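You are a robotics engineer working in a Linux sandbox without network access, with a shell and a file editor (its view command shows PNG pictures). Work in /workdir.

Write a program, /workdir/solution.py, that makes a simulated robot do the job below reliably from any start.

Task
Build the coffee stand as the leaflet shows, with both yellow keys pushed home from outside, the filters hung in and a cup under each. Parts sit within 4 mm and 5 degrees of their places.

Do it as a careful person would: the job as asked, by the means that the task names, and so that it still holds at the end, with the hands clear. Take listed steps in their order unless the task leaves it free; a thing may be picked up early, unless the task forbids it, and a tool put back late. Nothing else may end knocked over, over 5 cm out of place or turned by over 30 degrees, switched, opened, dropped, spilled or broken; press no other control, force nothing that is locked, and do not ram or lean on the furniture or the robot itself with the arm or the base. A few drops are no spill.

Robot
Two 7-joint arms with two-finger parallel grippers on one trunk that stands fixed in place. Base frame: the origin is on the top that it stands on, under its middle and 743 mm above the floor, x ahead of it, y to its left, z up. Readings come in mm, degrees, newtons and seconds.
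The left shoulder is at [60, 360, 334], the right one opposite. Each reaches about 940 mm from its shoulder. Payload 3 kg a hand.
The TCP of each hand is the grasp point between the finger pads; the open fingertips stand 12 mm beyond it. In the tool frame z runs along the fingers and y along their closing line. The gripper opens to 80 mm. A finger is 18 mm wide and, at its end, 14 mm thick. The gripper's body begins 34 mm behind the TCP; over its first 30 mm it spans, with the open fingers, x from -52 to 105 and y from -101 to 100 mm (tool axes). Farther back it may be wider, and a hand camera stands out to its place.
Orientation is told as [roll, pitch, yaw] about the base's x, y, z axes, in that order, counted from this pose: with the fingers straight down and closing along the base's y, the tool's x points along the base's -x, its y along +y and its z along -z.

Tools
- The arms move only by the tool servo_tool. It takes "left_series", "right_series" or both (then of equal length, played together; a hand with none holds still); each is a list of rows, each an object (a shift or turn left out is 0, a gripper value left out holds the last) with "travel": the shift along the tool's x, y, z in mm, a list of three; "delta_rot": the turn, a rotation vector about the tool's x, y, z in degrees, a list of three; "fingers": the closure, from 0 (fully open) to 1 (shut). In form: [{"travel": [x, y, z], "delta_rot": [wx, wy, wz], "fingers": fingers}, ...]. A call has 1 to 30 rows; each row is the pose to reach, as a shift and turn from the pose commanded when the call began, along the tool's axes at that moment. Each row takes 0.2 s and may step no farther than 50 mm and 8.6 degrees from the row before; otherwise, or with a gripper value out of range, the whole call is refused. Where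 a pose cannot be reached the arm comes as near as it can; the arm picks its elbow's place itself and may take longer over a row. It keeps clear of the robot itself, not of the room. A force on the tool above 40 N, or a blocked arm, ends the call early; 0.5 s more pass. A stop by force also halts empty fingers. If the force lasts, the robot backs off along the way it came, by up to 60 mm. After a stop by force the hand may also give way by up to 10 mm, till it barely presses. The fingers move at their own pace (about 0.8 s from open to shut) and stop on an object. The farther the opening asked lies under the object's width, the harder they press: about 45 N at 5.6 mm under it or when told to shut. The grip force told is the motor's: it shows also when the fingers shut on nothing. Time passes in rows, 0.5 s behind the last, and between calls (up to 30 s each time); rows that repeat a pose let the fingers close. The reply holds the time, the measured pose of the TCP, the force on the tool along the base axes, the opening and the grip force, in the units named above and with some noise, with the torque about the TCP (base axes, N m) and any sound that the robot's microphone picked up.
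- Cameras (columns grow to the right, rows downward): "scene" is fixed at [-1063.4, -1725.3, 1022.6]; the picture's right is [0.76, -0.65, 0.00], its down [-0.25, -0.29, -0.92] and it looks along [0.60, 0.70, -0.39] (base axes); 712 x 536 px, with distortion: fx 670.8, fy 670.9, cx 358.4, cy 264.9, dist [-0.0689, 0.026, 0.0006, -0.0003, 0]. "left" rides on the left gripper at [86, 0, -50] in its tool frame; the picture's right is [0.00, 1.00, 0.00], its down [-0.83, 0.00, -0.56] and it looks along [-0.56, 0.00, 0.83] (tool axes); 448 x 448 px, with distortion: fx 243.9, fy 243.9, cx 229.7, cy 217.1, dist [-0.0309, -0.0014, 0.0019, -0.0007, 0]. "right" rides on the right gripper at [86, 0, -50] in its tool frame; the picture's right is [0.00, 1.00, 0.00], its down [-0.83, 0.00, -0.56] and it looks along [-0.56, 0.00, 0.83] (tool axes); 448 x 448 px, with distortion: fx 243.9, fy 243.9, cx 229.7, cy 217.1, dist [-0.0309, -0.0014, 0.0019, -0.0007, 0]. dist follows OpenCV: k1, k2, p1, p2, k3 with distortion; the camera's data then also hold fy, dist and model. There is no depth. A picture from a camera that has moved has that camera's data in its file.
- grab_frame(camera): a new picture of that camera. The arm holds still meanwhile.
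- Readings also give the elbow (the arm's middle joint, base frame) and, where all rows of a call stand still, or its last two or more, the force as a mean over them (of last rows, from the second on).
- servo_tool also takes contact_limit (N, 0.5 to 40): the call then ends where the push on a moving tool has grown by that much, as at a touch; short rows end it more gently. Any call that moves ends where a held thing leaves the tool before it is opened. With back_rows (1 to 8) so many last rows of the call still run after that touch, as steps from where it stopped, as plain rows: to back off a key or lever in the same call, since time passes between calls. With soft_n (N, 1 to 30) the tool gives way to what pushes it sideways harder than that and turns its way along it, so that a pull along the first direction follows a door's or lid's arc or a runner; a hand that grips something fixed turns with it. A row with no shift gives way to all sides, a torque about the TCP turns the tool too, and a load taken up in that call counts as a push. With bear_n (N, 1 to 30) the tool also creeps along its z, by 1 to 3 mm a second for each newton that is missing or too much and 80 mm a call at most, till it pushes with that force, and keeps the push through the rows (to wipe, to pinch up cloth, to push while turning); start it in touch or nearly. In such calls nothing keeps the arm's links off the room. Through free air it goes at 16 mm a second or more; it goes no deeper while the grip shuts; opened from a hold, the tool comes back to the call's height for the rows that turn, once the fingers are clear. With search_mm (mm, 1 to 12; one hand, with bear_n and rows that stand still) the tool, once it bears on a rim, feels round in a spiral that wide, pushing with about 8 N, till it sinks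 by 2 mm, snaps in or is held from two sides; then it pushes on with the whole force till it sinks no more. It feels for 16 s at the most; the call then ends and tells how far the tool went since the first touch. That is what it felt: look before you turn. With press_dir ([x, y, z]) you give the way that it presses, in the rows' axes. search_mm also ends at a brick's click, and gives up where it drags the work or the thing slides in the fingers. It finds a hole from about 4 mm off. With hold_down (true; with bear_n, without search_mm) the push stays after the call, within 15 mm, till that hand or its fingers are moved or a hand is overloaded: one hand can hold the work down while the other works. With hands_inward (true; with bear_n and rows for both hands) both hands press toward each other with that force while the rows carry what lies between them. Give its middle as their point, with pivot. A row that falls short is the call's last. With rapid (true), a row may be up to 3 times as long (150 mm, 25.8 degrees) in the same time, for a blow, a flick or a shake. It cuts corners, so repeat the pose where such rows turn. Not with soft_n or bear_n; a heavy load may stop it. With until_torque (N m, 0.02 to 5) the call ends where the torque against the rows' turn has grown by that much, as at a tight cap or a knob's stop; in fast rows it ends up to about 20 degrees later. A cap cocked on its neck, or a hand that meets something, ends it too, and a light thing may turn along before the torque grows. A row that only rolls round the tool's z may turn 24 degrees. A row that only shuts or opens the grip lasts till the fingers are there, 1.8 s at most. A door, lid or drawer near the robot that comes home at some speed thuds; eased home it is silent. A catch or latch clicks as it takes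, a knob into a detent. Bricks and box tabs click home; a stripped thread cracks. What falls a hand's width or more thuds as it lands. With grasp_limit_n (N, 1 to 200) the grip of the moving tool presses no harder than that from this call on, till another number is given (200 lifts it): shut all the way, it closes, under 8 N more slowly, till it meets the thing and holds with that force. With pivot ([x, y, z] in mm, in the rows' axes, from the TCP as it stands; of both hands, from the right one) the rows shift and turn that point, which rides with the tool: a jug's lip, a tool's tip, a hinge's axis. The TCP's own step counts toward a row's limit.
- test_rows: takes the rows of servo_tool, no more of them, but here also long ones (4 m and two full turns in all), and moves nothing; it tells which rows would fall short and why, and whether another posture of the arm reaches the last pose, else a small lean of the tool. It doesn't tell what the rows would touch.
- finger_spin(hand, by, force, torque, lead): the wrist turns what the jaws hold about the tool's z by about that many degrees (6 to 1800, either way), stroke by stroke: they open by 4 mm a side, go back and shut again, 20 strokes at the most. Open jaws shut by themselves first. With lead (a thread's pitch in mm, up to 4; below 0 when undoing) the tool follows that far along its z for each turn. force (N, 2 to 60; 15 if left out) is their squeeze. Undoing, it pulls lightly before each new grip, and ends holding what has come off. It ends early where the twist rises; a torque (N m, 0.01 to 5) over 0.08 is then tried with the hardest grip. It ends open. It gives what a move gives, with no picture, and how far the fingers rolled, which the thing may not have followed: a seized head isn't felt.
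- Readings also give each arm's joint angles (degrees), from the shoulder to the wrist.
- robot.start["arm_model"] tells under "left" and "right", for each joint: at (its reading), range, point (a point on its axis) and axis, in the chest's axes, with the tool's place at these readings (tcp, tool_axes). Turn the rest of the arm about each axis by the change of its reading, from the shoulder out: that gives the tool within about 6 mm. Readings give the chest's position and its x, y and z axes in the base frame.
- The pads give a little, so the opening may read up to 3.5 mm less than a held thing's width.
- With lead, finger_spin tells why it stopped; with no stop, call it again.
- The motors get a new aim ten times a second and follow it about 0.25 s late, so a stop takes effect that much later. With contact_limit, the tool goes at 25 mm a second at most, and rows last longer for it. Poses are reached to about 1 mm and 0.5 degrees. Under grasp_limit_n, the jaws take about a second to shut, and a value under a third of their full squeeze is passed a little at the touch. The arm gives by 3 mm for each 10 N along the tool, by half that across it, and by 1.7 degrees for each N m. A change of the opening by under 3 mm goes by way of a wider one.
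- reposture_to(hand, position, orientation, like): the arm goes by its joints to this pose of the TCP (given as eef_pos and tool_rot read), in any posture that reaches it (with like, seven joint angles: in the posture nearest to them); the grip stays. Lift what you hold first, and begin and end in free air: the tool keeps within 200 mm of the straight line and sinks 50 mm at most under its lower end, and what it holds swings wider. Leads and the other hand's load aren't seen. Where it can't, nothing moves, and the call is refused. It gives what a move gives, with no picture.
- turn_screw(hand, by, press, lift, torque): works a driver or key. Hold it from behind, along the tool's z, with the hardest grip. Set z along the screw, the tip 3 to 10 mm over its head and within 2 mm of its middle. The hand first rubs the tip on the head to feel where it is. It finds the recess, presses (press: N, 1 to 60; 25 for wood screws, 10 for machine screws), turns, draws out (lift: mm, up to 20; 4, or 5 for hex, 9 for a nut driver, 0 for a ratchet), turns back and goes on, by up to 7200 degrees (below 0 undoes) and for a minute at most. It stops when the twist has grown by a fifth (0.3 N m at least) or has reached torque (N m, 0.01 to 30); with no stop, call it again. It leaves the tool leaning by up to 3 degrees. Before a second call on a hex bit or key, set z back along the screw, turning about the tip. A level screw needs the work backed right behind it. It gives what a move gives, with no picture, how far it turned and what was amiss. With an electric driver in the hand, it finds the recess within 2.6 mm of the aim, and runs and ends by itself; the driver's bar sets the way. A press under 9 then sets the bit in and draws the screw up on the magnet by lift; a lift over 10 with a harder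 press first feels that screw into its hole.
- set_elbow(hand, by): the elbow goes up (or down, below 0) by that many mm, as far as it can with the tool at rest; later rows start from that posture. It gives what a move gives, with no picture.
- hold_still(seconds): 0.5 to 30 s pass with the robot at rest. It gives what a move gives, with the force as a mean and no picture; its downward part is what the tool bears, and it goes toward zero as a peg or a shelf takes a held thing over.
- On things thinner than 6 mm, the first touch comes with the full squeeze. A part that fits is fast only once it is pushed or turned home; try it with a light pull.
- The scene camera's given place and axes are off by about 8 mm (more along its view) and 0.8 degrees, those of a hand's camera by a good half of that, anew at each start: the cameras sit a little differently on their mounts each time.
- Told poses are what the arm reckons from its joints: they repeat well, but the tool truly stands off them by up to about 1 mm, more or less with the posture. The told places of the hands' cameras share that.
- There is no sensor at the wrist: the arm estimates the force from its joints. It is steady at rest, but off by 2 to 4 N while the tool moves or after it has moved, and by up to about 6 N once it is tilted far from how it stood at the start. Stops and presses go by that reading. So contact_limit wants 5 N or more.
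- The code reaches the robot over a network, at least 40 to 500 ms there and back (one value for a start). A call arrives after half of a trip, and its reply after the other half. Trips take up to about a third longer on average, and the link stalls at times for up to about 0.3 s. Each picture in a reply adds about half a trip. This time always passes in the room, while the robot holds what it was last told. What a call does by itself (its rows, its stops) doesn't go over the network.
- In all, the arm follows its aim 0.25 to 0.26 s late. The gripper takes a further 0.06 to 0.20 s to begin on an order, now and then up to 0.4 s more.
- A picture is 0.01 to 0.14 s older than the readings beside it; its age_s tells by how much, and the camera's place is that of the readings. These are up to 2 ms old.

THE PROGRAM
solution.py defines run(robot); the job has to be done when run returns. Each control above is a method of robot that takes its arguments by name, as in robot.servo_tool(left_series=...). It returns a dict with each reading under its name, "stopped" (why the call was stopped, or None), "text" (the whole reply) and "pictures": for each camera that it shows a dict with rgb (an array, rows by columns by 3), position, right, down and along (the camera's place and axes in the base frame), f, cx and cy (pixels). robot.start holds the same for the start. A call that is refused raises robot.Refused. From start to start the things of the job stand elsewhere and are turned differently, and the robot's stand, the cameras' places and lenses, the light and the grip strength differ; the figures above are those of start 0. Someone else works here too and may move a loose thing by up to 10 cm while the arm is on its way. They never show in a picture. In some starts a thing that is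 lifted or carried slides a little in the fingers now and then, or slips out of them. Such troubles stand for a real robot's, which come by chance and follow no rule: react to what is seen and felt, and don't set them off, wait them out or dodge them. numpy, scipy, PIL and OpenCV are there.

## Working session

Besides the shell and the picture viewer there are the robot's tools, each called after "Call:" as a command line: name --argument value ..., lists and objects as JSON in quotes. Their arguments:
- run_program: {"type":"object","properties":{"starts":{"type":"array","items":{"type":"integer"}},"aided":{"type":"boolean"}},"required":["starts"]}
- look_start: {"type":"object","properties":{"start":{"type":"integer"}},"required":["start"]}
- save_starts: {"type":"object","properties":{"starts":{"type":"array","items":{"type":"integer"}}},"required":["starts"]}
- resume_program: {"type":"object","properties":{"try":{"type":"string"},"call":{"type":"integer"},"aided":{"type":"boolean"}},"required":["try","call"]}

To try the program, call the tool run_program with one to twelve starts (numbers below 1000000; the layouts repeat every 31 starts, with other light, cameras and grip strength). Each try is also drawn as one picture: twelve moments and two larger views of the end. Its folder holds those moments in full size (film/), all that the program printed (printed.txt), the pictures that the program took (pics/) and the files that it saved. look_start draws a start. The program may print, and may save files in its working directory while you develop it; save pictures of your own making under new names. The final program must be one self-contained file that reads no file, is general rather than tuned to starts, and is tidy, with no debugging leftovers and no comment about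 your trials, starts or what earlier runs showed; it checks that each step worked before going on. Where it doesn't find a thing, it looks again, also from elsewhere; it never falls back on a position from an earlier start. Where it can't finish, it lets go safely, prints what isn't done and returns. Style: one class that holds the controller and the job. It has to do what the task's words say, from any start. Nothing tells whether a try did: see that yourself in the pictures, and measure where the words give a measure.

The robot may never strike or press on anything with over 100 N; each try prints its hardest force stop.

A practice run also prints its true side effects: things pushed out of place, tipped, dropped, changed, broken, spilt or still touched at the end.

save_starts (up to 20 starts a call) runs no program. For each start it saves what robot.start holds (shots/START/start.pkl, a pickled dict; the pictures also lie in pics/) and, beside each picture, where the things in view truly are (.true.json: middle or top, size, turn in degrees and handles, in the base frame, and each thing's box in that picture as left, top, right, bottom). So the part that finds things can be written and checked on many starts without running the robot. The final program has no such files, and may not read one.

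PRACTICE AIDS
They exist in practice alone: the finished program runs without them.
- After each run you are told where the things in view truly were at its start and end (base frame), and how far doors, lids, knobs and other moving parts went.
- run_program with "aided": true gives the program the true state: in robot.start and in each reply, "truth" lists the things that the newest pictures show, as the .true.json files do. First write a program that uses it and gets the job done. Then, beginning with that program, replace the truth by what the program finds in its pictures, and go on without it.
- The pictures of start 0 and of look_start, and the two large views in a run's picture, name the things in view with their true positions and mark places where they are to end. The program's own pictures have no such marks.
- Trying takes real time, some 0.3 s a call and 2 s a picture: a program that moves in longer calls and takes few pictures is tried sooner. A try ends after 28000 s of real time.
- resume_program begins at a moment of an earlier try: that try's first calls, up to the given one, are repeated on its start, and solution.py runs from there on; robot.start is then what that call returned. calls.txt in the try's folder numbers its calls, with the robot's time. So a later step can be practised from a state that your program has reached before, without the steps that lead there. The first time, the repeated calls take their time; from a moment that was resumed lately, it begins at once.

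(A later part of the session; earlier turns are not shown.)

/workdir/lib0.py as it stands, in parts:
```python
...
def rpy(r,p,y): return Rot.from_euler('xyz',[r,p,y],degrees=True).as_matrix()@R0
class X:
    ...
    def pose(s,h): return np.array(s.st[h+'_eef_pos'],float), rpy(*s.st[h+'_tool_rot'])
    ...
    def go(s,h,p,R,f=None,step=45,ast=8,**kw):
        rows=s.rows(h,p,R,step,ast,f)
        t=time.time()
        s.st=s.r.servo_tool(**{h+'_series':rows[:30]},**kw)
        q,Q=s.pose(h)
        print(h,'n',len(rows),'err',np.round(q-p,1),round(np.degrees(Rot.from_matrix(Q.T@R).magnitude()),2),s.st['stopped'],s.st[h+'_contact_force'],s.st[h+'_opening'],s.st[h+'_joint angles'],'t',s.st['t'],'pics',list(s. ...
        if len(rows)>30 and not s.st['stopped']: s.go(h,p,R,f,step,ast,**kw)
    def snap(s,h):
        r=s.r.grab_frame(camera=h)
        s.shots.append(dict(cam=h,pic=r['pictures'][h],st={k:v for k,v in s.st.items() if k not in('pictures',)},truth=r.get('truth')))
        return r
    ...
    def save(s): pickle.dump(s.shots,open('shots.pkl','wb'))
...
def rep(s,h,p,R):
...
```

View /workdir/v/m.png

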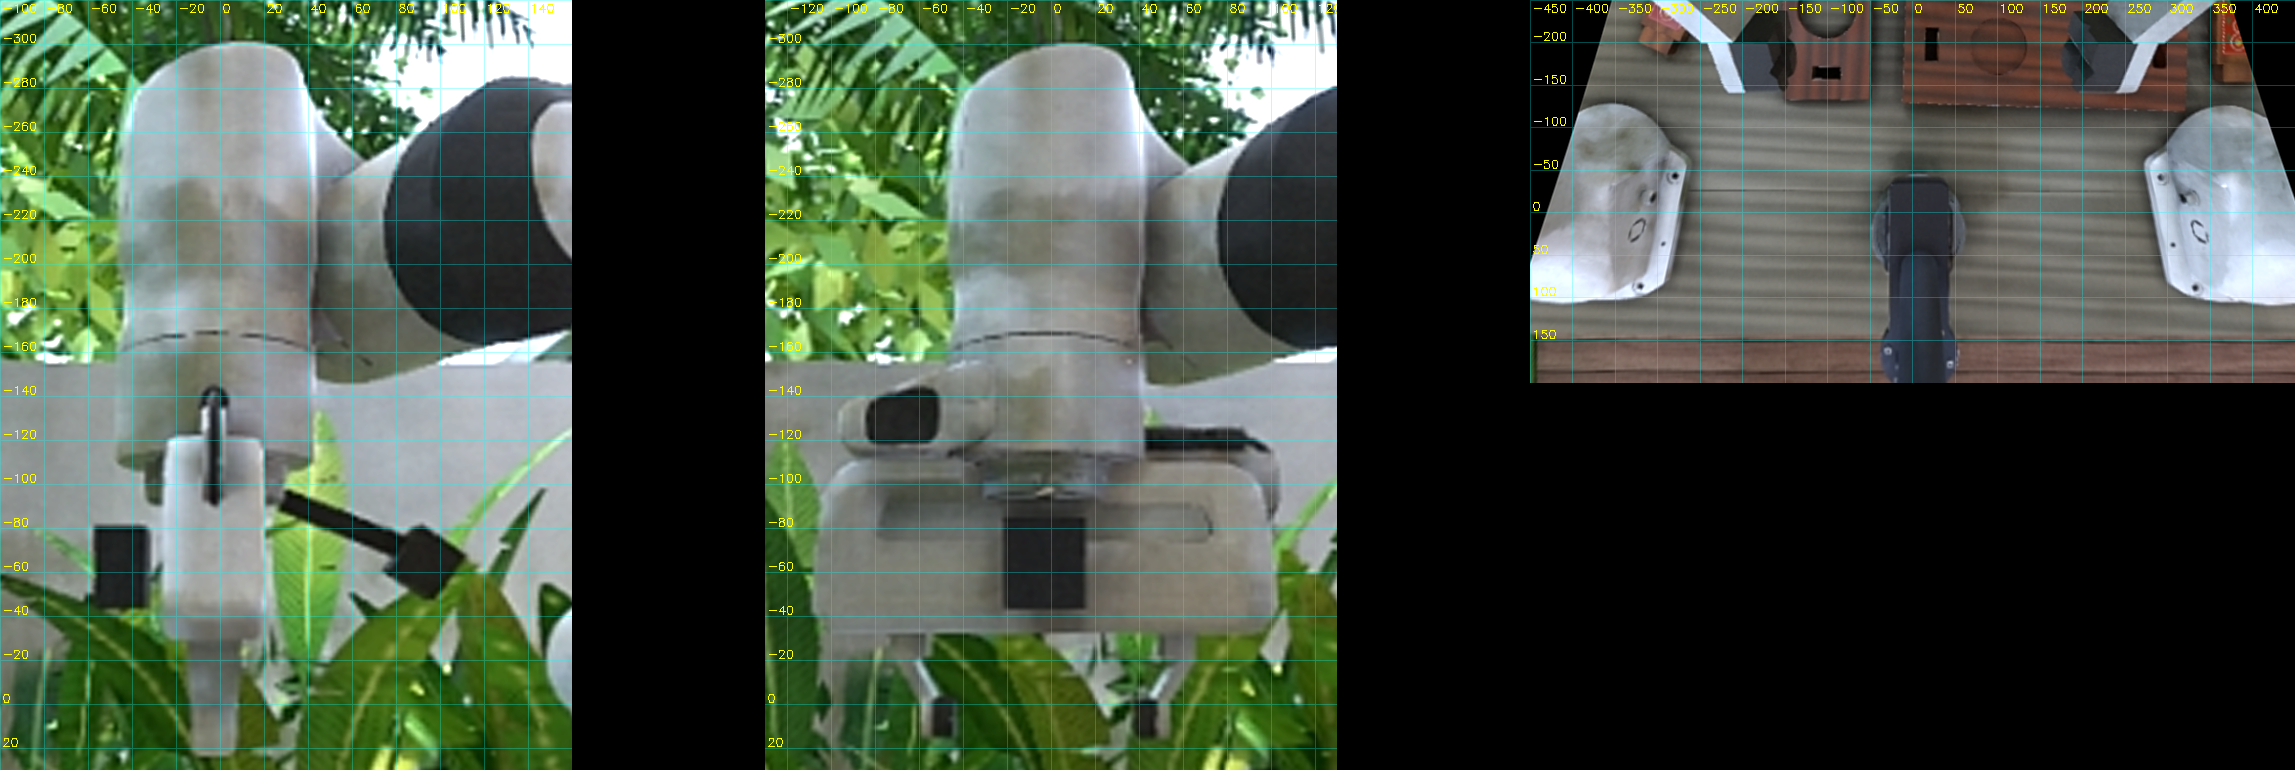

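```bash
cd /workdir
cat lib0.py > solution.py; cat >> solution.py <<'E'
def run(robot):
    sys.stdout=open('log.txt','w')
    x=X(robot)
    def view(h,c,pitch,yaw):
        R=rpy(0,pitch,yaw)
        if x.rep(h,np.array(c,float)-R@np.array([86,0,-50.]),R): x.snap(h)
    p,R=x.pose('right'); x.go('right',[p[0]-40,p[1],400],R)
    p,R=x.pose('left'); x.go('left',[p[0]-40,p[1],400],R)
    view('right',(330,-660,450),24,0)
    view('left',(330,60,450),24,0)
    view('left',(330,-30,400),15,70)
    view('left',(330,300,450),24,0)
    view('left',(300,220,400),0,-80)
    x.rep('left',[350,450,450],rpy(0,0,0))
    view('right',(330,-430,450),24,0)
    view('right',(300,-380,400),0,80)
    view('right',(330,-170,450),24,0)
    view('right',(300,-250,420),10,-80)
    view('right',(400,-430,420),0,0)
    x.shots[0]['start']={k:v for k,v in robot.start.items() if k!='pictures'}
    x.save()
    sys.stdout.flush()
E
```

```text
(no output)
```

Call:
run_program --starts '[0,1,2,3,4,5,6,7,8,9,10,11]' --aided true

```text
start 0: the program ran to its end; ended at 28 s after 23 calls; force stops 0; side effects: none; picture: runs/007_start0/film.png
truly, at the start (base frame, mm): coffee stand base middle [163.0, -92.0, 15.0], turned 89.0 degrees; filter board middle [333.0, 151.0, 7.0], turned -1.0 degrees; painted upright middle [209.0, 260.0, 7.0], turned 7.0 degrees; tenon key middle [440.0, 263.0, 11.0], turned -163.0 degrees; cloth filter middle [188.0, -346.0, 70.0], turned -156.0 degrees; painted upright middle [253.0, -325.0, 7.0], turned -7.0 degrees; tenon key middle [478.0, -212.0, 11.0], turned -173.0 degrees; enamel cup middle [349.0, -215.0, 29.0], turned 21.0 degrees; cloth filter middle [400.0, -533.0, 17.0], turned 35.0 degrees; leaflet middle [633.0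, -120.0, 133.0], turned -88.0 degrees
truly, at the end (base frame, mm): coffee stand base middle [163.0, -92.0, 15.0], turned 89.0 degrees; filter board middle [333.0, 151.0, 7.0], turned -1.0 degrees; painted upright middle [209.0, 260.0, 7.0], turned 7.0 degrees; tenon key middle [440.0, 263.0, 11.0], turned -163.0 degrees; enamel cup middle [347.0, -49.0, 29.0], turned 168.0 degrees; cloth filter middle [188.0, -346.0, 70.0], turned -156.0 degrees; painted upright middle [253.0, -325.0, 7.0], turned -7.0 degrees; tenon key middle [478.0, -212.0, 11.0], turned -173.0 degrees; enamel cup middle [349.0, -215.0, 29.0], turned 21.0 degrees; cloth filter middle [400.0, -533.0, 17.0], turned 35.0 degrees; filter drying rack middle [264.0, -437.0, 50.0], turned -82.0 degrees; leaflet middle [633.0, -120.0, 133.0], turned -88.0 degrees

start 1: the program ran to its end; ended at 28 s after 23 calls; force stops 0; side effects: none; picture: runs/007_start1/film.png
truly, at the start (base frame, mm): coffee stand base middle [219.0, -206.0, 15.0], turned -85.0 degrees; filter board middle [343.0, 45.0, 7.0], turned 1.0 degrees; painted upright middle [344.0, 199.0, 7.0], turned -2.0 degrees; tenon key middle [494.0, -105.0, 11.0], turned -172.0 degrees; enamel cup middle [404.0, -76.0, 29.0], turned -68.0 degrees; cloth filter middle [46.0, -688.0, 17.0], turned 147.0 degrees; painted upright middle [384.0, -429.0, 7.0], turned 10.0 degrees; tenon key middle [364.0, -208.0, 11.0], turned 0.0 degrees; enamel cup middle [395.0, -267.0, 29.0], turned 170.0 degrees; cloth filter middle [291.0, -680.0, 17.0], turned -6.0 degrees; leaflet middle [639.0, -200.0, 133.0], turned -90.0 degrees; filter drying rack middle [189.0, -563.0, 50.0], turned -92.0 degrees
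truly, at the end (base frame, mm): coffee stand base middle [219.0, -206.0, 15.0], turned -85.0 degrees; filter board middle [343.0, 45.0, 7.0], turned 1.0 degrees; painted upright middle [344.0, 199.0, 7.0], turned -2.0 degrees; tenon key middle [494.0, -105.0, 11.0], turned -172.0 degrees; enamel cup middle [404.0, -76.0, 29.0], turned -68.0 degrees; cloth filter middle [46.0, -688.0, 17.0], turned 147.0 degrees; painted upright middle [384.0, -429.0, 7.0], turned 10.0 degrees; tenon key middle [364.0, -208.0, 11.0], turned 0.0 degrees; enamel cup middle [395.0, -267.0, 29.0], turned 170.0 degrees; cloth filter middle [291.0, -680.0, 17.0], turned -6.0 degrees; leaflet middle [639.0, -200.0, 133.0], turned -90.0 degrees

start 2: the program ran to its end; ended at 32 s after 23 calls; force stops 0; side effects: none; picture: runs/007_start2/film.png
truly, at the start (base frame, mm): coffee stand base middle [237.0, -203.0, 15.0], turned -84.0 degrees; filter board middle [270.0, 63.0, 7.0], turned -1.0 degrees; painted upright middle [225.0, 209.0, 7.0], turned 17.0 degrees; tenon key middle [426.0, -87.0, 11.0], turned -80.0 degrees; enamel cup middle [417.0, -174.0, 29.0], turned -6.0 degrees; cloth filter middle [130.0, -556.0, 17.0], turned -109.0 degrees; painted upright middle [324.0, -457.0, 7.0], turned -3.0 degrees; tenon key middle [490.0, -78.0, 11.0], turned -76.0 degrees; enamel cup middle [458.0, -331.0, 29.0], turned 101.0 degrees; cloth filter middle [483.0, -593.0, 17.0], turned 78.0 degrees; filter drying rack middle [313.0, -567.0, 50.0], turned -93.0 degrees; leaflet middle [633.0, -254.0, 133.0], turned -89.0 degrees
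truly, at the end (base frame, mm): coffee stand base middle [237.0, -203.0, 15.0], turned -84.0 degrees; filter board middle [270.0, 63.0, 7.0], turned -1.0 degrees; painted upright middle [225.0, 209.0, 7.0], turned 17.0 degrees; tenon key middle [426.0, -87.0, 11.0], turned -80.0 degrees; enamel cup middle [417.0, -174.0, 29.0], turned -6.0 degrees; cloth filter middle [130.0, -556.0, 17.0], turned -109.0 degrees; painted upright middle [324.0, -457.0, 7.0], turned -3.0 degrees; tenon key middle [490.0, -78.0, 11.0], turned -76.0 degrees; enamel cup middle [458.0, -331.0, 29.0], turned 101.0 degrees; cloth filter middle [483.0, -593.0, 17.0], turned 78.0 degrees; leaflet middle [633.0, -254.0, 133.0], turned -89.0 degrees; filter drying rack middle [313.0, -567.0, 50.0], turned -93.0 degrees

start 3: the program ran to its end; ended at 30 s after 23 calls; force stops 0; side effects: none; picture: runs/007_start3/film.png
truly, at the start (base frame, mm): coffee stand base middle [197.0, -140.0, 15.0], turned -92.0 degrees; filter board middle [293.0, 104.0, 7.0], turned 0.0 degrees; painted upright middle [299.0, 255.0, 7.0], turned -25.0 degrees; tenon key middle [443.0, -30.0, 11.0], turned 130.0 degrees; enamel cup middle [412.0, -156.0, 29.0], turned 86.0 degrees; cloth filter middle [151.0, -634.0, 17.0], turned 168.0 degrees; painted upright middle [274.0, -365.0, 7.0], turned 0.0 degrees; enamel cup middle [342.0, -267.0, 29.0], turned -118.0 degrees; cloth filter middle [327.0, -573.0, 19.0], turned -119.0 degrees; leaflet middle [588.0, -221.0, 133.0], turned -90.0 degrees
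truly, at the end (base frame, mm): coffee stand base middle [197.0, -140.0, 15.0], turned -92.0 degrees; filter board middle [293.0, 104.0, 7.0], turned 0.0 degrees; painted upright middle [299.0, 255.0, 7.0], turned -25.0 degrees; tenon key middle [443.0, -30.0, 11.0], turned 130.0 degrees; enamel cup middle [412.0, -156.0, 29.0], turned 86.0 degrees; cloth filter middle [151.0, -634.0, 17.0], turned 168.0 degrees; painted upright middle [274.0, -365.0, 7.0], turned 0.0 degrees; tenon key middle [436.0, -337.0, 11.0], turned 102.0 degrees; enamel cup middle [342.0, -267.0, 29.0], turned -118.0 degrees; cloth filter middle [327.0, -573.0, 19.0], turned -119.0 degrees; leaflet middle [588.0, -221.0, 133.0], turned -90.0 degrees; filter drying rack middle [235.0, -489.0, 50.0], turned -78.0 degrees

start 4: the program ran to its end; ended at 29 s after 23 calls; force stops 0; side effects: none; picture: runs/007_start4/film.png
truly, at the start (base frame, mm): coffee stand base middle [216.0, -190.0, 15.0], turned -89.0 degrees; filter board middle [315.0, 48.0, 7.0], turned 3.0 degrees; painted upright middle [269.0, 180.0, 7.0], turned 1.0 degrees; tenon key middle [329.0, -55.0, 11.0], turned -99.0 degrees; enamel cup middle [352.0, -143.0, 29.0], turned -13.0 degrees; cloth filter middle [379.0, -461.0, 19.0], turned 12.0 degrees; painted upright middle [240.0, -404.0, 7.0], turned -8.0 degrees; tenon key middle [443.0, -135.0, 11.0], turned -7.0 degrees; enamel cup middle [417.0, -257.0, 29.0], turned 66.0 degrees; cloth filter middle [454.0, -636.0, 17.0], turned 31.0 degrees; leaflet middle [589.0, -200.0, 133.0], turned -90.0 degrees
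truly, at the end (base frame, mm): coffee stand base middle [216.0, -190.0, 15.0], turned -89.0 degrees; filter board middle [315.0, 48.0, 7.0], turned 3.0 degrees; painted upright middle [269.0, 180.0, 7.0], turned 1.0 degrees; tenon key middle [329.0, -55.0, 11.0], turned -99.0 degrees; enamel cup middle [352.0, -143.0, 29.0], turned -13.0 degrees; cloth filter middle [379.0, -461.0, 19.0], turned 12.0 degrees; painted upright middle [240.0, -404.0, 7.0], turned -8.0 degrees; tenon key middle [443.0, -135.0, 11.0], turned -7.0 degrees; enamel cup middle [417.0, -257.0, 29.0], turned 66.0 degrees; cloth filter middle [454.0, -636.0, 17.0], turned 31.0 degrees; leaflet middle [589.0, -200.0, 133.0], turned -90.0 degrees; filter drying rack middle [257.0, -575.0, 50.0], turned -71.0 degrees

start 5: the program ran to its end; ended at 40 s after 23 calls; force stops 0; side effects: none; picture: runs/007_start5/film.png
truly, at the start (base frame, mm): coffee stand base middle [234.0, -93.0, 15.0], turned -102.0 degrees; filter board middle [340.0, 154.0, 7.0], turned -4.0 degrees; painted upright middle [400.0, 291.0, 7.0], turned -13.0 degrees; tenon key middle [473.0, 44.0, 11.0], turned 99.0 degrees; enamel cup middle [381.0, 0.0, 29.0], turned -89.0 degrees; cloth filter middle [251.0, -420.0, 17.0], turned 36.0 degrees; painted upright middle [343.0, -310.0, 7.0], turned -1.0 degrees; tenon key middle [397.0, -219.0, 11.0], turned -173.0 degrees; enamel cup middle [446.0, -149.0, 29.0], turned 3.0 degrees; cloth filter middle [523.0, -541.0, 17.0], turned -107.0 degrees; filter drying rack middle [369.0, -461.0, 50.0], turned -91.0 degrees; leaflet middle [631.0, -68.0, 133.0], turned -93.0 degrees
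truly, at the end (base frame, mm): coffee stand base middle [234.0, -93.0, 15.0], turned -102.0 degrees; filter board middle [340.0, 154.0, 7.0], turned -4.0 degrees; painted upright middle [400.0, 291.0, 7.0], turned -13.0 degrees; tenon key middle [473.0, 44.0, 11.0], turned 99.0 degrees; enamel cup middle [381.0, 0.0, 29.0], turned -89.0 degrees; cloth filter middle [251.0, -420.0, 17.0], turned 36.0 degrees; painted upright middle [343.0, -310.0, 7.0], turned -1.0 degrees; tenon key middle [397.0, -219.0, 11.0], turned -173.0 degrees; enamel cup middle [446.0, -149.0, 29.0], turned 3.0 degrees; cloth filter middle [523.0, -541.0, 17.0], turned -107.0 degrees; filter drying rack middle [369.0, -461.0, 50.0], turned -91.0 degrees

start 6: the program ran to its end; ended at 33 s after 23 calls; force stops 0; side effects: none; picture: runs/007_start6/film.png
truly, at the start (base frame, mm): coffee stand base middle [224.0, -104.0, 15.0], turned -98.0 degrees; filter board middle [276.0, 155.0, 7.0], turned -178.0 degrees; painted upright middle [438.0, 257.0, 7.0], turned -2.0 degrees; tenon key middle [381.0, -7.0, 11.0], turned -27.0 degrees; enamel cup middle [470.0, -37.0, 29.0], turned -4.0 degrees; cloth filter middle [217.0, -414.0, 17.0], turned -116.0 degrees; painted upright middle [405.0, -330.0, 7.0], turned 1.0 degrees; tenon key middle [478.0, -137.0, 11.0], turned -81.0 degrees; enamel cup middle [395.0, -131.0, 29.0], turned 12.0 degrees; cloth filter middle [529.0, -542.0, 17.0], turned -74.0 degrees; filter drying rack middle [403.0, -440.0, 50.0], turned -89.0 degrees; leaflet middle [632.0, -63.0, 133.0], turned -92.0 degrees
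truly, at the end (base frame, mm): coffee stand base middle [224.0, -104.0, 15.0], turned -98.0 degrees; filter board middle [276.0, 155.0, 7.0], turned -178.0 degrees; painted upright middle [438.0, 257.0, 7.0], turned -2.0 degrees; tenon key middle [381.0, -7.0, 11.0], turned -27.0 degrees; enamel cup middle [470.0, -37.0, 29.0], turned -4.0 degrees; cloth filter middle [217.0, -414.0, 17.0], turned -116.0 degrees; painted upright middle [405.0, -330.0, 7.0], turned 1.0 degrees; tenon key middle [478.0, -137.0, 11.0], turned -81.0 degrees; enamel cup middle [395.0, -131.0, 29.0], turned 12.0 degrees; cloth filter middle [529.0, -542.0, 17.0], turned -74.0 degrees; filter drying rack middle [403.0, -440.0, 50.0], turned -89.0 degrees

start 7: the program ran to its end; ended at 27 s after 23 calls; force stops 0; side effects: none; picture: runs/007_start7/film.png
truly, at the start (base frame, mm): coffee stand base middle [228.0, -206.0, 15.0], turned -83.0 degrees; filter board middle [321.0, 57.0, 7.0], turned -3.0 degrees; painted upright middle [232.0, 205.0, 7.0], turned -16.0 degrees; tenon key middle [491.0, -179.0, 11.0], turned 14.0 degrees; enamel cup middle [400.0, -146.0, 29.0], turned -86.0 degrees; cloth filter middle [377.0, -398.0, 28.0], turned -51.0 degrees; painted upright middle [324.0, -415.0, 7.0], turned -56.0 degrees; tenon key middle [481.0, -393.0, 11.0], turned -127.0 degrees; enamel cup middle [395.0, -245.0, 29.0], turned 165.0 degrees; cloth filter middle [278.0, -660.0, 17.0], turned 165.0 degrees; filter drying rack middle [231.0, -551.0, 50.0], turned -100.0 degrees; leaflet middle [645.0, -226.0, 133.0], turned -90.0 degrees
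truly, at the end (base frame, mm): coffee stand base middle [228.0, -206.0, 15.0], turned -83.0 degrees; filter board middle [321.0, 57.0, 7.0], turned -3.0 degrees; painted upright middle [232.0, 205.0, 7.0], turned -16.0 degrees; tenon key middle [491.0, -179.0, 11.0], turned 14.0 degrees; enamel cup middle [400.0, -146.0, 29.0], turned -86.0 degrees; cloth filter middle [377.0, -398.0, 28.0], turned -51.0 degrees; painted upright middle [324.0, -415.0, 7.0], turned -56.0 degrees; tenon key middle [481.0, -393.0, 11.0], turned -127.0 degrees; enamel cup middle [395.0, -245.0, 29.0], turned 165.0 degrees; cloth filter middle [278.0, -660.0, 17.0], turned 165.0 degrees; leaflet middle [645.0, -226.0, 133.0], turned -90.0 degrees; filter drying rack middle [231.0, -551.0, 50.0], turned -100.0 degrees

start 8: the program ran to its end; ended at 34 s after 23 calls; force stops 0; side effects: none; picture: runs/007_start8/film.png
truly, at the start (base frame, mm): coffee stand base middle [203.0, -111.0, 15.0], turned -178.0 degrees; filter board middle [354.0, 213.0, 7.0], turned 3.0 degrees; painted upright middle [267.0, 357.0, 7.0], turned -11.0 degrees; tenon key middle [402.0, 2.0, 11.0], turned 173.0 degrees; enamel cup middle [417.0, 98.0, 29.0], turned -87.0 degrees; cloth filter middle [120.0, -515.0, 17.0], turned 134.0 degrees; painted upright middle [317.0, -263.0, 7.0], turned -27.0 degrees; tenon key middle [460.0, -456.0, 11.0], turned 91.0 degrees; enamel cup middle [455.0, -136.0, 29.0], turned 177.0 degrees; cloth filter middle [447.0, -223.0, 27.0], turned -51.0 degrees; leaflet middle [631.0, -118.0, 133.0], turned -92.0 degrees; filter drying rack middle [276.0, -415.0, 50.0], turned -90.0 degrees
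truly, at the end (base frame, mm): coffee stand base middle [203.0, -111.0, 15.0], turned -178.0 degrees; filter board middle [354.0, 213.0, 7.0], turned 3.0 degrees; painted upright middle [267.0, 357.0, 7.0], turned -11.0 degrees; tenon key middle [402.0, 2.0, 11.0], turned 173.0 degrees; enamel cup middle [417.0, 98.0, 29.0], turned -87.0 degrees; cloth filter middle [120.0, -515.0, 17.0], turned 134.0 degrees; painted upright middle [317.0, -263.0, 7.0], turned -27.0 degrees; tenon key middle [460.0, -456.0, 11.0], turned 91.0 degrees; enamel cup middle [455.0, -136.0, 29.0], turned 177.0 degrees; cloth filter middle [447.0, -223.0, 27.0], turned -51.0 degrees; filter drying rack middle [276.0, -415.0, 50.0], turned -90.0 degrees; leaflet middle [631.0, -118.0, 133.0], turned -92.0 degrees

start 9: the program ran to its end; ended at 25 s after 23 calls; force stops 0; side effects: none; picture: runs/007_start9/film.png
truly, at the start (base frame, mm): coffee stand base middle [250.0, -107.0, 15.0], turned -97.0 degrees; filter board middle [313.0, 148.0, 7.0], turned -3.0 degrees; painted upright middle [324.0, 288.0, 7.0], turned 13.0 degrees; tenon key middle [389.0, 9.0, 11.0], turned -145.0 degrees; enamel cup middle [480.0, -49.0, 29.0], turned 165.0 degrees; cloth filter middle [115.0, -570.0, 17.0], turned -50.0 degrees; painted upright middle [275.0, -362.0, 7.0], turned -5.0 degrees; tenon key middle [448.0, -332.0, 11.0], turned 116.0 degrees; enamel cup middle [423.0, -153.0, 29.0], turned -92.0 degrees; cloth filter middle [406.0, -522.0, 17.0], turned -119.0 degrees; leaflet middle [642.0, -100.0, 133.0], turned -89.0 degrees; filter drying rack middle [261.0, -471.0, 50.0], turned -95.0 degrees
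truly, at the end (base frame, mm): coffee stand base middle [250.0, -107.0, 15.0], turned -97.0 degrees; filter board middle [313.0, 148.0, 7.0], turned -3.0 degrees; painted upright middle [324.0, 288.0, 7.0], turned 13.0 degrees; tenon key middle [389.0, 9.0, 11.0], turned -145.0 degrees; enamel cup middle [480.0, -49.0, 29.0], turned 165.0 degrees; cloth filter middle [115.0, -570.0, 17.0], turned -50.0 degrees; painted upright middle [275.0, -362.0, 7.0], turned -5.0 degrees; tenon key middle [448.0, -332.0, 11.0], turned 116.0 degrees; enamel cup middle [423.0, -153.0, 29.0], turned -92.0 degrees; cloth filter middle [406.0, -522.0, 17.0], turned -119.0 degrees; filter drying rack middle [261.0, -471.0, 50.0], turned -95.0 degrees

start 10: the program ran to its end; ended at 31 s after 23 calls; force stops 0; side effects: none; picture: runs/007_start10/film.png
truly, at the start (base frame, mm): coffee stand base middle [221.0, -83.0, 15.0], turned -93.0 degrees; filter board middle [323.0, 157.0, 7.0], turned 4.0 degrees; painted upright middle [204.0, 266.0, 7.0], turned 4.0 degrees; tenon key middle [470.0, 13.0, 11.0], turned -60.0 degrees; enamel cup middle [389.0, 17.0, 29.0], turned 103.0 degrees; cloth filter middle [238.0, -333.0, 25.0], turned 27.0 degrees; painted upright middle [324.0, -315.0, 7.0], turned -44.0 degrees; tenon key middle [166.0, -521.0, 11.0], turned -69.0 degrees; enamel cup middle [396.0, -159.0, 29.0], turned -168.0 degrees; cloth filter middle [385.0, -510.0, 55.0], turned 136.0 degrees; filter drying rack middle [320.0, -425.0, 50.0], turned -90.0 degrees; leaflet middle [613.0, -131.0, 133.0], turned -90.0 degrees
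truly, at the end (base frame, mm): coffee stand base middle [221.0, -83.0, 15.0], turned -93.0 degrees; filter board middle [323.0, 157.0, 7.0], turned 4.0 degrees; painted upright middle [204.0, 266.0, 7.0], turned 4.0 degrees; tenon key middle [470.0, 13.0, 11.0], turned -60.0 degrees; enamel cup middle [389.0, 17.0, 29.0], turned 103.0 degrees; cloth filter middle [238.0, -333.0, 25.0], turned 27.0 degrees; painted upright middle [324.0, -315.0, 7.0], turned -44.0 degrees; tenon key middle [166.0, -521.0, 11.0], turned -69.0 degrees; enamel cup middle [396.0, -159.0, 29.0], turned -168.0 degrees; cloth filter middle [385.0, -510.0, 55.0], turned 136.0 degrees; filter drying rack middle [320.0, -425.0, 50.0], turned -90.0 degrees; leaflet middle [613.0, -131.0, 133.0], turned -90.0 degrees

start 11: the program ran to its end; ended at 36 s after 23 calls; force stops 0; side effects: none; picture: runs/007_start11/film.png
truly, at the start (base frame, mm): coffee stand base middle [266.0, -184.0, 15.0], turned -91.0 degrees; filter board middle [355.0, 48.0, 7.0], turned 0.0 degrees; painted upright middle [202.0, 182.0, 7.0], turned -17.0 degrees; tenon key middle [508.0, -159.0, 11.0], turned 84.0 degrees; enamel cup middle [397.0, -175.0, 29.0], turned 168.0 degrees; cloth filter middle [310.0, -622.0, 19.0], turned 53.0 degrees; painted upright middle [306.0, -410.0, 7.0], turned -2.0 degrees; tenon key middle [509.0, -267.0, 11.0], turned 75.0 degrees; enamel cup middle [438.0, -263.0, 29.0], turned -179.0 degrees; cloth filter middle [483.0, -645.0, 17.0], turned -73.0 degrees; leaflet middle [640.0, -189.0, 133.0], turned -90.0 degrees; filter drying rack middle [354.0, -536.0, 50.0], turned -94.0 degrees
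truly, at the end (base frame, mm): coffee stand base middle [266.0, -184.0, 15.0], turned -91.0 degrees; filter board middle [355.0, 48.0, 7.0], turned 0.0 degrees; painted upright middle [202.0, 182.0, 7.0], turned -17.0 degrees; tenon key middle [508.0, -159.0, 11.0], turned 84.0 degrees; enamel cup middle [397.0, -175.0, 29.0], turned 168.0 degrees; cloth filter middle [310.0, -622.0, 19.0], turned 53.0 degrees; painted upright middle [306.0, -410.0, 7.0], turned -2.0 degrees; tenon key middle [509.0, -267.0, 11.0], turned 75.0 degrees; enamel cup middle [438.0, -263.0, 29.0], turned -179.0 degrees; cloth filter middle [483.0, -645.0, 17.0], turned -73.0 degrees; filter drying rack middle [354.0, -536.0, 50.0], turned -94.0 degrees; leaflet middle [640.0, -189.0, 133.0], turned -90.0 degrees
```

```bash
cd /workdir; stat -c '%Y %n' runs/007*/shots.pkl; grep -h refused runs/007*/log.txt | head
```

```text
1798027669 runs/007_start0/shots.pkl
1798027663 runs/007_start1/shots.pkl
1798027551 runs/007_start10/shots.pkl
1798027624 runs/007_start11/shots.pkl
1798027558 runs/007_start2/shots.pkl
1798027623 runs/007_start3/shots.pkl
1798027617 runs/007_start4/shots.pkl
1798027692 runs/007_start5/shots.pkl
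1798027679 runs/007_start6/shots.pkl
1798027550 runs/007_start7/shots.pkl
1798027562 runs/007_start8/shots.pkl
1798027603 runs/007_start9/shots.pkl
```

Call:
run_program --starts '[12,13,14,15,16,17,18,19,20,21,22,23]' --aided true

```text
start 12: the program ran to its end; ended at 31 s after 23 calls; force stops 0; side effects: none; picture: runs/008_start12/film.png
truly, at the start (base frame, mm): coffee stand base middle [264.0, -95.0, 15.0], turned -86.0 degrees; filter board middle [364.0, 143.0, 7.0], turned 1.0 degrees; painted upright middle [356.0, 297.0, 7.0], turned 9.0 degrees; tenon key middle [455.0, 19.0, 11.0], turned 166.0 degrees; enamel cup middle [450.0, -62.0, 29.0], turned -138.0 degrees; cloth filter middle [180.0, -544.0, 17.0], turned 152.0 degrees; painted upright middle [322.0, -309.0, 7.0], turned 52.0 degrees; tenon key middle [502.0, -155.0, 11.0], turned -161.0 degrees; enamel cup middle [411.0, -172.0, 29.0], turned 69.0 degrees; cloth filter middle [277.0, -360.0, 27.0], turned 0.0 degrees; leaflet middle [644.0, -89.0, 133.0], turned -89.0 degrees; filter drying rack middle [347.0, -482.0, 50.0], turned -102.0 degrees
truly, at the end (base frame, mm): coffee stand base middle [264.0, -95.0, 15.0], turned -86.0 degrees; filter board middle [364.0, 143.0, 7.0], turned 1.0 degrees; painted upright middle [356.0, 297.0, 7.0], turned 9.0 degrees; tenon key middle [455.0, 19.0, 11.0], turned 166.0 degrees; enamel cup middle [450.0, -62.0, 29.0], turned -138.0 degrees; cloth filter middle [180.0, -544.0, 17.0], turned 152.0 degrees; painted upright middle [322.0, -309.0, 7.0], turned 52.0 degrees; tenon key middle [502.0, -155.0, 11.0], turned -161.0 degrees; enamel cup middle [411.0, -172.0, 29.0], turned 69.0 degrees; cloth filter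 middle [277.0, -360.0, 27.0], turned 0.0 degrees; filter drying rack middle [347.0, -482.0, 50.0], turned -102.0 degrees

start 13: the program ran to its end; ended at 38 s after 23 calls; force stops 0; side effects: none; picture: runs/008_start13/film.png
truly, at the start (base frame, mm): coffee stand base middle [189.0, -95.0, 15.0], turned 103.0 degrees; filter board middle [353.0, 162.0, 7.0], turned 3.0 degrees; painted upright middle [259.0, 291.0, 7.0], turned 0.0 degrees; tenon key middle [482.0, -150.0, 11.0], turned 7.0 degrees; enamel cup middle [410.0, -25.0, 29.0], turned 27.0 degrees; cloth filter middle [247.0, -365.0, 65.0], turned -121.0 degrees; painted upright middle [354.0, -330.0, 7.0], turned 43.0 degrees; tenon key middle [504.0, -281.0, 11.0], turned -69.0 degrees; enamel cup middle [383.0, -166.0, 29.0], turned 8.0 degrees; cloth filter middle [464.0, -560.0, 17.0], turned 14.0 degrees; leaflet middle [639.0, -100.0, 133.0], turned -90.0 degrees; filter drying rack middle [324.0, -436.0, 50.0], turned -103.0 degrees
truly, at the end (base frame, mm): coffee stand base middle [189.0, -95.0, 15.0], turned 103.0 degrees; filter board middle [353.0, 162.0, 7.0], turned 3.0 degrees; painted upright middle [259.0, 291.0, 7.0], turned 0.0 degrees; tenon key middle [482.0, -150.0, 11.0], turned 7.0 degrees; enamel cup middle [410.0, -25.0, 29.0], turned 27.0 degrees; cloth filter middle [247.0, -365.0, 65.0], turned -121.0 degrees; painted upright middle [354.0, -330.0, 7.0], turned 43.0 degrees; tenon key middle [504.0, -281.0, 11.0], turned -69.0 degrees; enamel cup middle [383.0, -166.0, 29.0], turned 8.0 degrees; cloth filter middle [464.0, -560.0, 17.0], turned 14.0 degrees; filter drying rack middle [324.0, -436.0, 50.0], turned -103.0 degrees

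start 14: the program ran to its end; ended at 34 s after 23 calls; force stops 0; side effects: none; picture: runs/008_start14/film.png
truly, at the start (base frame, mm): coffee stand base middle [300.0, -260.0, 15.0], turned -72.0 degrees; filter board middle [194.0, -15.0, 7.0], turned 50.0 degrees; painted upright middle [164.0, 112.0, 7.0], turned 42.0 degrees; tenon key middle [436.0, -9.0, 11.0], turned -42.0 degrees; enamel cup middle [391.0, -83.0, 29.0], turned 32.0 degrees; cloth filter middle [445.0, -475.0, 21.0], turned 44.0 degrees; painted upright middle [509.0, -386.0, 7.0], turned 23.0 degrees; tenon key middle [600.0, -205.0, 11.0], turned -155.0 degrees; enamel cup middle [482.0, -146.0, 29.0], turned -73.0 degrees; cloth filter middle [751.0, -313.0, 17.0], turned -77.0 degrees; leaflet middle [579.0, 34.0, 133.0], turned -45.0 degrees; filter drying rack middle [586.0, -464.0, 50.0], turned -43.0 degrees
truly, at the end (base frame, mm): coffee stand base middle [300.0, -260.0, 15.0], turned -72.0 degrees; filter board middle [194.0, -15.0, 7.0], turned 50.0 degrees; painted upright middle [164.0, 112.0, 7.0], turned 42.0 degrees; tenon key middle [436.0, -9.0, 11.0], turned -42.0 degrees; enamel cup middle [391.0, -83.0, 29.0], turned 32.0 degrees; cloth filter middle [445.0, -475.0, 21.0], turned 44.0 degrees; painted upright middle [509.0, -386.0, 7.0], turned 23.0 degrees; tenon key middle [600.0, -205.0, 11.0], turned -155.0 degrees; enamel cup middle [482.0, -146.0, 29.0], turned -73.0 degrees; cloth filter middle [751.0, -313.0, 17.0], turned -77.0 degrees; filter drying rack middle [586.0, -464.0, 50.0], turned -43.0 degrees

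start 15: the program ran to its end; ended at 33 s after 23 calls; force stops 0; side effects: none; picture: runs/008_start15/film.png
truly, at the start (base frame, mm): coffee stand base middle [236.0, -175.0, 15.0], turned -90.0 degrees; filter board middle [355.0, 45.0, 7.0], turned 0.0 degrees; painted upright middle [237.0, 208.0, 7.0], turned 34.0 degrees; tenon key middle [377.0, -31.0, 11.0], turned 7.0 degrees; enamel cup middle [434.0, -123.0, 29.0], turned -160.0 degrees; cloth filter middle [262.0, -452.0, 64.0], turned -100.0 degrees; painted upright middle [328.0, -444.0, 7.0], turned -10.0 degrees; tenon key middle [468.0, -566.0, 11.0], turned 90.0 degrees; enamel cup middle [447.0, -287.0, 29.0], turned 121.0 degrees; cloth filter middle [294.0, -637.0, 17.0], turned 14.0 degrees; leaflet middle [624.0, -309.0, 133.0], turned -92.0 degrees; filter drying rack middle [188.0, -540.0, 50.0], turned -84.0 degrees
truly, at the end (base frame, mm): coffee stand base middle [236.0, -175.0, 15.0], turned -90.0 degrees; filter board middle [355.0, 45.0, 7.0], turned 0.0 degrees; painted upright middle [237.0, 208.0, 7.0], turned 34.0 degrees; tenon key middle [377.0, -31.0, 11.0], turned 7.0 degrees; enamel cup middle [434.0, -123.0, 29.0], turned -160.0 degrees; cloth filter middle [262.0, -452.0, 64.0], turned -100.0 degrees; painted upright middle [328.0, -444.0, 7.0], turned -10.0 degrees; tenon key middle [468.0, -566.0, 11.0], turned 90.0 degrees; enamel cup middle [447.0, -287.0, 29.0], turned 121.0 degrees; cloth filter middle [294.0, -637.0, 17.0], turned 14.0 degrees; leaflet middle [624.0, -309.0, 133.0], turned -92.0 degrees

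start 16: the program ran to its end; ended at 27 s after 23 calls; force stops 0; side effects: none; picture: runs/008_start16/film.png
truly, at the start (base frame, mm): coffee stand base middle [269.0, -76.0, 15.0], turned -91.0 degrees; filter board middle [337.0, 150.0, 7.0], turned -1.0 degrees; painted upright middle [359.0, 273.0, 7.0], turned -11.0 degrees; tenon key middle [447.0, -230.0, 11.0], turned 0.0 degrees; enamel cup middle [444.0, -12.0, 29.0], turned 2.0 degrees; cloth filter middle [338.0, -291.0, 31.0], turned -149.0 degrees; painted upright middle [327.0, -298.0, 7.0], turned -24.0 degrees; tenon key middle [482.0, -344.0, 11.0], turned 95.0 degrees; enamel cup middle [436.0, -89.0, 29.0], turned 180.0 degrees; cloth filter middle [157.0, -494.0, 44.0], turned 91.0 degrees; leaflet middle [609.0, -144.0, 133.0], turned -89.0 degrees; filter drying rack middle [280.0, -442.0, 50.0], turned -93.0 degrees
truly, at the end (base frame, mm): coffee stand base middle [269.0, -76.0, 15.0], turned -91.0 degrees; filter board middle [337.0, 150.0, 7.0], turned -1.0 degrees; painted upright middle [359.0, 273.0, 7.0], turned -11.0 degrees; tenon key middle [447.0, -230.0, 11.0], turned 0.0 degrees; enamel cup middle [444.0, -12.0, 29.0], turned 2.0 degrees; cloth filter middle [338.0, -291.0, 31.0], turned -149.0 degrees; painted upright middle [327.0, -298.0, 7.0], turned -24.0 degrees; tenon key middle [482.0, -344.0, 11.0], turned 95.0 degrees; enamel cup middle [436.0, -89.0, 29.0], turned 180.0 degrees; cloth filter middle [157.0, -494.0, 44.0], turned 91.0 degrees; filter drying rack middle [280.0, -442.0, 50.0], turned -93.0 degrees; leaflet middle [609.0, -144.0, 133.0], turned -89.0 degrees

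start 17: the program ran to its end; ended at 30 s after 23 calls; force stops 0; side effects: none; picture: runs/008_start17/film.png
truly, at the start (base frame, mm): coffee stand base middle [238.0, -44.0, 15.0], turned -95.0 degrees; filter board middle [360.0, 209.0, 7.0], turned 0.0 degrees; painted upright middle [303.0, 323.0, 7.0], turned 5.0 degrees; tenon key middle [421.0, 106.0, 11.0], turned 57.0 degrees; enamel cup middle [446.0, 6.0, 29.0], turned 3.0 degrees; cloth filter middle [186.0, -521.0, 17.0], turned -156.0 degrees; painted upright middle [359.0, -255.0, 7.0], turned 4.0 degrees; tenon key middle [492.0, -75.0, 11.0], turned -43.0 degrees; enamel cup middle [379.0, -79.0, 29.0], turned -89.0 degrees; cloth filter middle [337.0, -405.0, 65.0], turned -79.0 degrees; leaflet middle [639.0, 9.0, 133.0], turned -88.0 degrees
truly, at the end (base frame, mm): coffee stand base middle [238.0, -44.0, 15.0], turned -95.0 degrees; filter board middle [360.0, 209.0, 7.0], turned 0.0 degrees; painted upright middle [303.0, 323.0, 7.0], turned 5.0 degrees; tenon key middle [421.0, 106.0, 11.0], turned 57.0 degrees; enamel cup middle [446.0, 6.0, 29.0], turned 3.0 degrees; cloth filter middle [186.0, -521.0, 17.0], turned -156.0 degrees; painted upright middle [359.0, -255.0, 7.0], turned 4.0 degrees; tenon key middle [492.0, -75.0, 11.0], turned -43.0 degrees; enamel cup middle [379.0, -79.0, 29.0], turned -89.0 degrees; cloth filter middle [337.0, -405.0, 65.0], turned -79.0 degrees; filter drying rack middle [280.0, -383.0, 50.0], turned -79.0 degrees

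start 18: the program ran to its end; ended at 25 s after 23 calls; force stops 0; side effects: none; picture: runs/008_start18/film.png
truly, at the start (base frame, mm): coffee stand base middle [170.0, -42.0, 15.0], turned -101.0 degrees; filter board middle [345.0, 200.0, 7.0], turned 3.0 degrees; painted upright middle [241.0, 355.0, 7.0], turned -8.0 degrees; tenon key middle [472.0, -119.0, 11.0], turned 158.0 degrees; enamel cup middle [411.0, 23.0, 29.0], turned -62.0 degrees; cloth filter middle [280.0, -307.0, 64.0], turned -90.0 degrees; painted upright middle [329.0, -263.0, 7.0], turned 34.0 degrees; tenon key middle [277.0, -497.0, 11.0], turned 140.0 degrees; enamel cup middle [337.0, -176.0, 29.0], turned 179.0 degrees; cloth filter middle [483.0, -339.0, 20.0], turned 61.0 degrees; leaflet middle [639.0, -50.0, 133.0], turned -90.0 degrees; filter drying rack middle [320.0, -373.0, 50.0], turned -93.0 degrees
truly, at the end (base frame, mm): coffee stand base middle [170.0, -42.0, 15.0], turned -101.0 degrees; filter board middle [345.0, 200.0, 7.0], turned 3.0 degrees; painted upright middle [241.0, 355.0, 7.0], turned -8.0 degrees; tenon key middle [472.0, -119.0, 11.0], turned 158.0 degrees; enamel cup middle [411.0, 23.0, 29.0], turned -62.0 degrees; cloth filter middle [280.0, -307.0, 64.0], turned -90.0 degrees; painted upright middle [329.0, -263.0, 7.0], turned 34.0 degrees; tenon key middle [277.0, -497.0, 11.0], turned 140.0 degrees; enamel cup middle [337.0, -176.0, 29.0], turned 179.0 degrees; cloth filter middle [483.0, -339.0, 20.0], turned 61.0 degrees; filter drying rack middle [320.0, -373.0, 50.0], turned -93.0 degrees

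start 19: the program ran to its end; ended at 27 s after 23 calls; force stops 0; side effects: none; picture: runs/008_start19/film.png
truly, at the start (base frame, mm): coffee stand base middle [249.0, -88.0, 15.0], turned -79.0 degrees; filter board middle [347.0, 161.0, 7.0], turned 3.0 degrees; painted upright middle [245.0, 293.0, 7.0], turned 0.0 degrees; tenon key middle [385.0, 14.0, 11.0], turned 75.0 degrees; enamel cup middle [473.0, -55.0, 29.0], turned -83.0 degrees; cloth filter middle [392.0, -558.0, 17.0], turned 14.0 degrees; painted upright middle [304.0, -352.0, 7.0], turned 54.0 degrees; tenon key middle [488.0, 42.0, 11.0], turned 132.0 degrees; enamel cup middle [436.0, -203.0, 29.0], turned -33.0 degrees; cloth filter middle [416.0, -380.0, 17.0], turned -137.0 degrees; filter drying rack middle [302.0, -462.0, 50.0], turned -89.0 degrees; leaflet middle [639.0, -100.0, 133.0], turned -90.0 degrees
truly, at the end (base frame, mm): coffee stand base middle [249.0, -88.0, 15.0], turned -79.0 degrees; filter board middle [347.0, 161.0, 7.0], turned 3.0 degrees; painted upright middle [245.0, 293.0, 7.0], turned 0.0 degrees; tenon key middle [385.0, 14.0, 11.0], turned 75.0 degrees; enamel cup middle [473.0, -55.0, 29.0], turned -83.0 degrees; cloth filter middle [392.0, -558.0, 17.0], turned 14.0 degrees; painted upright middle [304.0, -352.0, 7.0], turned 54.0 degrees; tenon key middle [488.0, 42.0, 11.0], turned 132.0 degrees; enamel cup middle [436.0, -203.0, 29.0], turned -33.0 degrees; cloth filter middle [416.0, -380.0, 17.0], turned -137.0 degrees; filter drying rack middle [302.0, -462.0, 50.0], turned -89.0 degrees

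start 20: the program ran to its end; ended at 27 s after 23 calls; force stops 0; side effects: none; picture: runs/008_start20/film.png
truly, at the start (base frame, mm): coffee stand base middle [266.0, -183.0, 15.0], turned -90.0 degrees; filter board middle [372.0, 57.0, 7.0], turned 1.0 degrees; painted upright middle [221.0, 168.0, 7.0], turned -6.0 degrees; tenon key middle [514.0, -48.0, 11.0], turned -77.0 degrees; enamel cup middle [417.0, -126.0, 29.0], turned 10.0 degrees; cloth filter middle [361.0, -581.0, 17.0], turned -24.0 degrees; painted upright middle [321.0, -396.0, 7.0], turned 1.0 degrees; tenon key middle [161.0, -430.0, 11.0], turned 7.0 degrees; enamel cup middle [442.0, -230.0, 29.0], turned -73.0 degrees; cloth filter middle [425.0, -358.0, 17.0], turned 170.0 degrees; filter drying rack middle [319.0, -506.0, 50.0], turned -89.0 degrees; leaflet middle [641.0, -179.0, 133.0], turned -90.0 degrees
truly, at the end (base frame, mm): coffee stand base middle [266.0, -183.0, 15.0], turned -90.0 degrees; filter board middle [372.0, 57.0, 7.0], turned 1.0 degrees; painted upright middle [221.0, 168.0, 7.0], turned -6.0 degrees; tenon key middle [514.0, -48.0, 11.0], turned -77.0 degrees; enamel cup middle [417.0, -126.0, 29.0], turned 10.0 degrees; cloth filter middle [361.0, -581.0, 17.0], turned -24.0 degrees; painted upright middle [321.0, -396.0, 7.0], turned 1.0 degrees; tenon key middle [161.0, -430.0, 11.0], turned 7.0 degrees; enamel cup middle [442.0, -230.0, 29.0], turned -73.0 degrees; cloth filter middle [425.0, -358.0, 17.0], turned 170.0 degrees; filter drying rack middle [319.0, -506.0, 50.0], turned -89.0 degrees; leaflet middle [641.0, -179.0, 133.0], turned -90.0 degrees

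start 21: the program ran to its end; ended at 32 s after 23 calls; force stops 0; side effects: none; picture: runs/008_start21/film.png
truly, at the start (base frame, mm): coffee stand base middle [274.0, -193.0, 15.0], turned -96.0 degrees; filter board middle [325.0, 61.0, 7.0], turned -2.0 degrees; painted upright middle [294.0, 204.0, 7.0], turned -2.0 degrees; tenon key middle [422.0, -156.0, 11.0], turned -30.0 degrees; enamel cup middle [450.0, -78.0, 29.0], turned 94.0 degrees; cloth filter middle [86.0, -635.0, 17.0], turned 151.0 degrees; painted upright middle [258.0, -406.0, 7.0], turned 1.0 degrees; tenon key middle [426.0, -406.0, 11.0], turned 82.0 degrees; enamel cup middle [454.0, -303.0, 29.0], turned 161.0 degrees; cloth filter middle [337.0, -687.0, 17.0], turned 52.0 degrees; leaflet middle [637.0, -178.0, 133.0], turned -93.0 degrees; filter drying rack middle [253.0, -578.0, 50.0], turned -101.0 degrees
truly, at the end (base frame, mm): coffee stand base middle [274.0, -193.0, 15.0], turned -96.0 degrees; filter board middle [325.0, 61.0, 7.0], turned -2.0 degrees; painted upright middle [294.0, 204.0, 7.0], turned -2.0 degrees; tenon key middle [422.0, -156.0, 11.0], turned -30.0 degrees; enamel cup middle [450.0, -78.0, 29.0], turned 94.0 degrees; cloth filter middle [86.0, -635.0, 17.0], turned 151.0 degrees; painted upright middle [258.0, -406.0, 7.0], turned 1.0 degrees; tenon key middle [426.0, -406.0, 11.0], turned 82.0 degrees; enamel cup middle [454.0, -303.0, 29.0], turned 161.0 degrees; cloth filter middle [337.0, -687.0, 17.0], turned 52.0 degrees; leaflet middle [637.0, -178.0, 133.0], turned -93.0 degrees; filter drying rack middle [253.0, -578.0, 50.0], turned -101.0 degrees

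start 22: the program ran to its end; ended at 26 s after 23 calls; force stops 0; side effects: none; picture: runs/008_start22/film.png
truly, at the start (base frame, mm): coffee stand base middle [225.0, -187.0, 15.0], turned -85.0 degrees; filter board middle [367.0, 60.0, 7.0], turned 1.0 degrees; painted upright middle [316.0, 205.0, 7.0], turned -27.0 degrees; tenon key middle [507.0, -117.0, 11.0], turned 112.0 degrees; enamel cup middle [430.0, -140.0, 29.0], turned -73.0 degrees; cloth filter middle [164.0, -643.0, 54.0], turned 132.0 degrees; painted upright middle [258.0, -419.0, 7.0], turned -16.0 degrees; tenon key middle [474.0, -239.0, 11.0], turned 66.0 degrees; enamel cup middle [384.0, -287.0, 29.0], turned 57.0 degrees; cloth filter middle [398.0, -399.0, 27.0], turned -34.0 degrees; filter drying rack middle [205.0, -557.0, 50.0], turned -96.0 degrees; leaflet middle [644.0, -237.0, 133.0], turned -91.0 degrees
truly, at the end (base frame, mm): coffee stand base middle [225.0, -187.0, 15.0], turned -85.0 degrees; filter board middle [367.0, 60.0, 7.0], turned 1.0 degrees; painted upright middle [316.0, 205.0, 7.0], turned -27.0 degrees; tenon key middle [507.0, -117.0, 11.0], turned 112.0 degrees; enamel cup middle [430.0, -140.0, 29.0], turned -73.0 degrees; cloth filter middle [164.0, -643.0, 54.0], turned 132.0 degrees; painted upright middle [258.0, -419.0, 7.0], turned -16.0 degrees; tenon key middle [474.0, -239.0, 11.0], turned 66.0 degrees; enamel cup middle [384.0, -287.0, 29.0], turned 57.0 degrees; cloth filter middle [398.0, -399.0, 27.0], turned -34.0 degrees; leaflet middle [644.0, -237.0, 133.0], turned -91.0 degrees

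start 23: the program ran to its end; ended at 30 s after 23 calls; force stops 0; side effects: none; picture: runs/008_start23/film.png
truly, at the start (base frame, mm): coffee stand base middle [228.0, -45.0, 15.0], turned -64.0 degrees; filter board middle [321.0, 201.0, 7.0], turned -1.0 degrees; painted upright middle [312.0, 316.0, 7.0], turned -5.0 degrees; tenon key middle [444.0, 73.0, 11.0], turned 31.0 degrees; enamel cup middle [453.0, -5.0, 29.0], turned 95.0 degrees; cloth filter middle [226.0, -454.0, 65.0], turned -87.0 degrees; painted upright middle [303.0, -294.0, 7.0], turned -1.0 degrees; tenon key middle [503.0, -303.0, 11.0], turned 80.0 degrees; enamel cup middle [412.0, -197.0, 29.0], turned 103.0 degrees; cloth filter middle [329.0, -447.0, 65.0], turned -87.0 degrees; leaflet middle [637.0, -63.0, 133.0], turned -89.0 degrees; filter drying rack middle [276.0, -419.0, 50.0], turned -87.0 degrees
truly, at the end (base frame, mm): coffee stand base middle [228.0, -45.0, 15.0], turned -64.0 degrees; filter board middle [321.0, 201.0, 7.0], turned -1.0 degrees; painted upright middle [312.0, 316.0, 7.0], turned -5.0 degrees; tenon key middle [444.0, 73.0, 11.0], turned 31.0 degrees; enamel cup middle [453.0, -5.0, 29.0], turned 95.0 degrees; cloth filter middle [226.0, -454.0, 65.0], turned -87.0 degrees; painted upright middle [303.0, -294.0, 7.0], turned -1.0 degrees; tenon key middle [503.0, -303.0, 11.0], turned 80.0 degrees; enamel cup middle [412.0, -197.0, 29.0], turned 103.0 degrees; cloth filter middle [329.0, -447.0, 65.0], turned -87.0 degrees; filter drying rack middle [276.0, -419.0, 50.0], turned -87.0 degrees
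```

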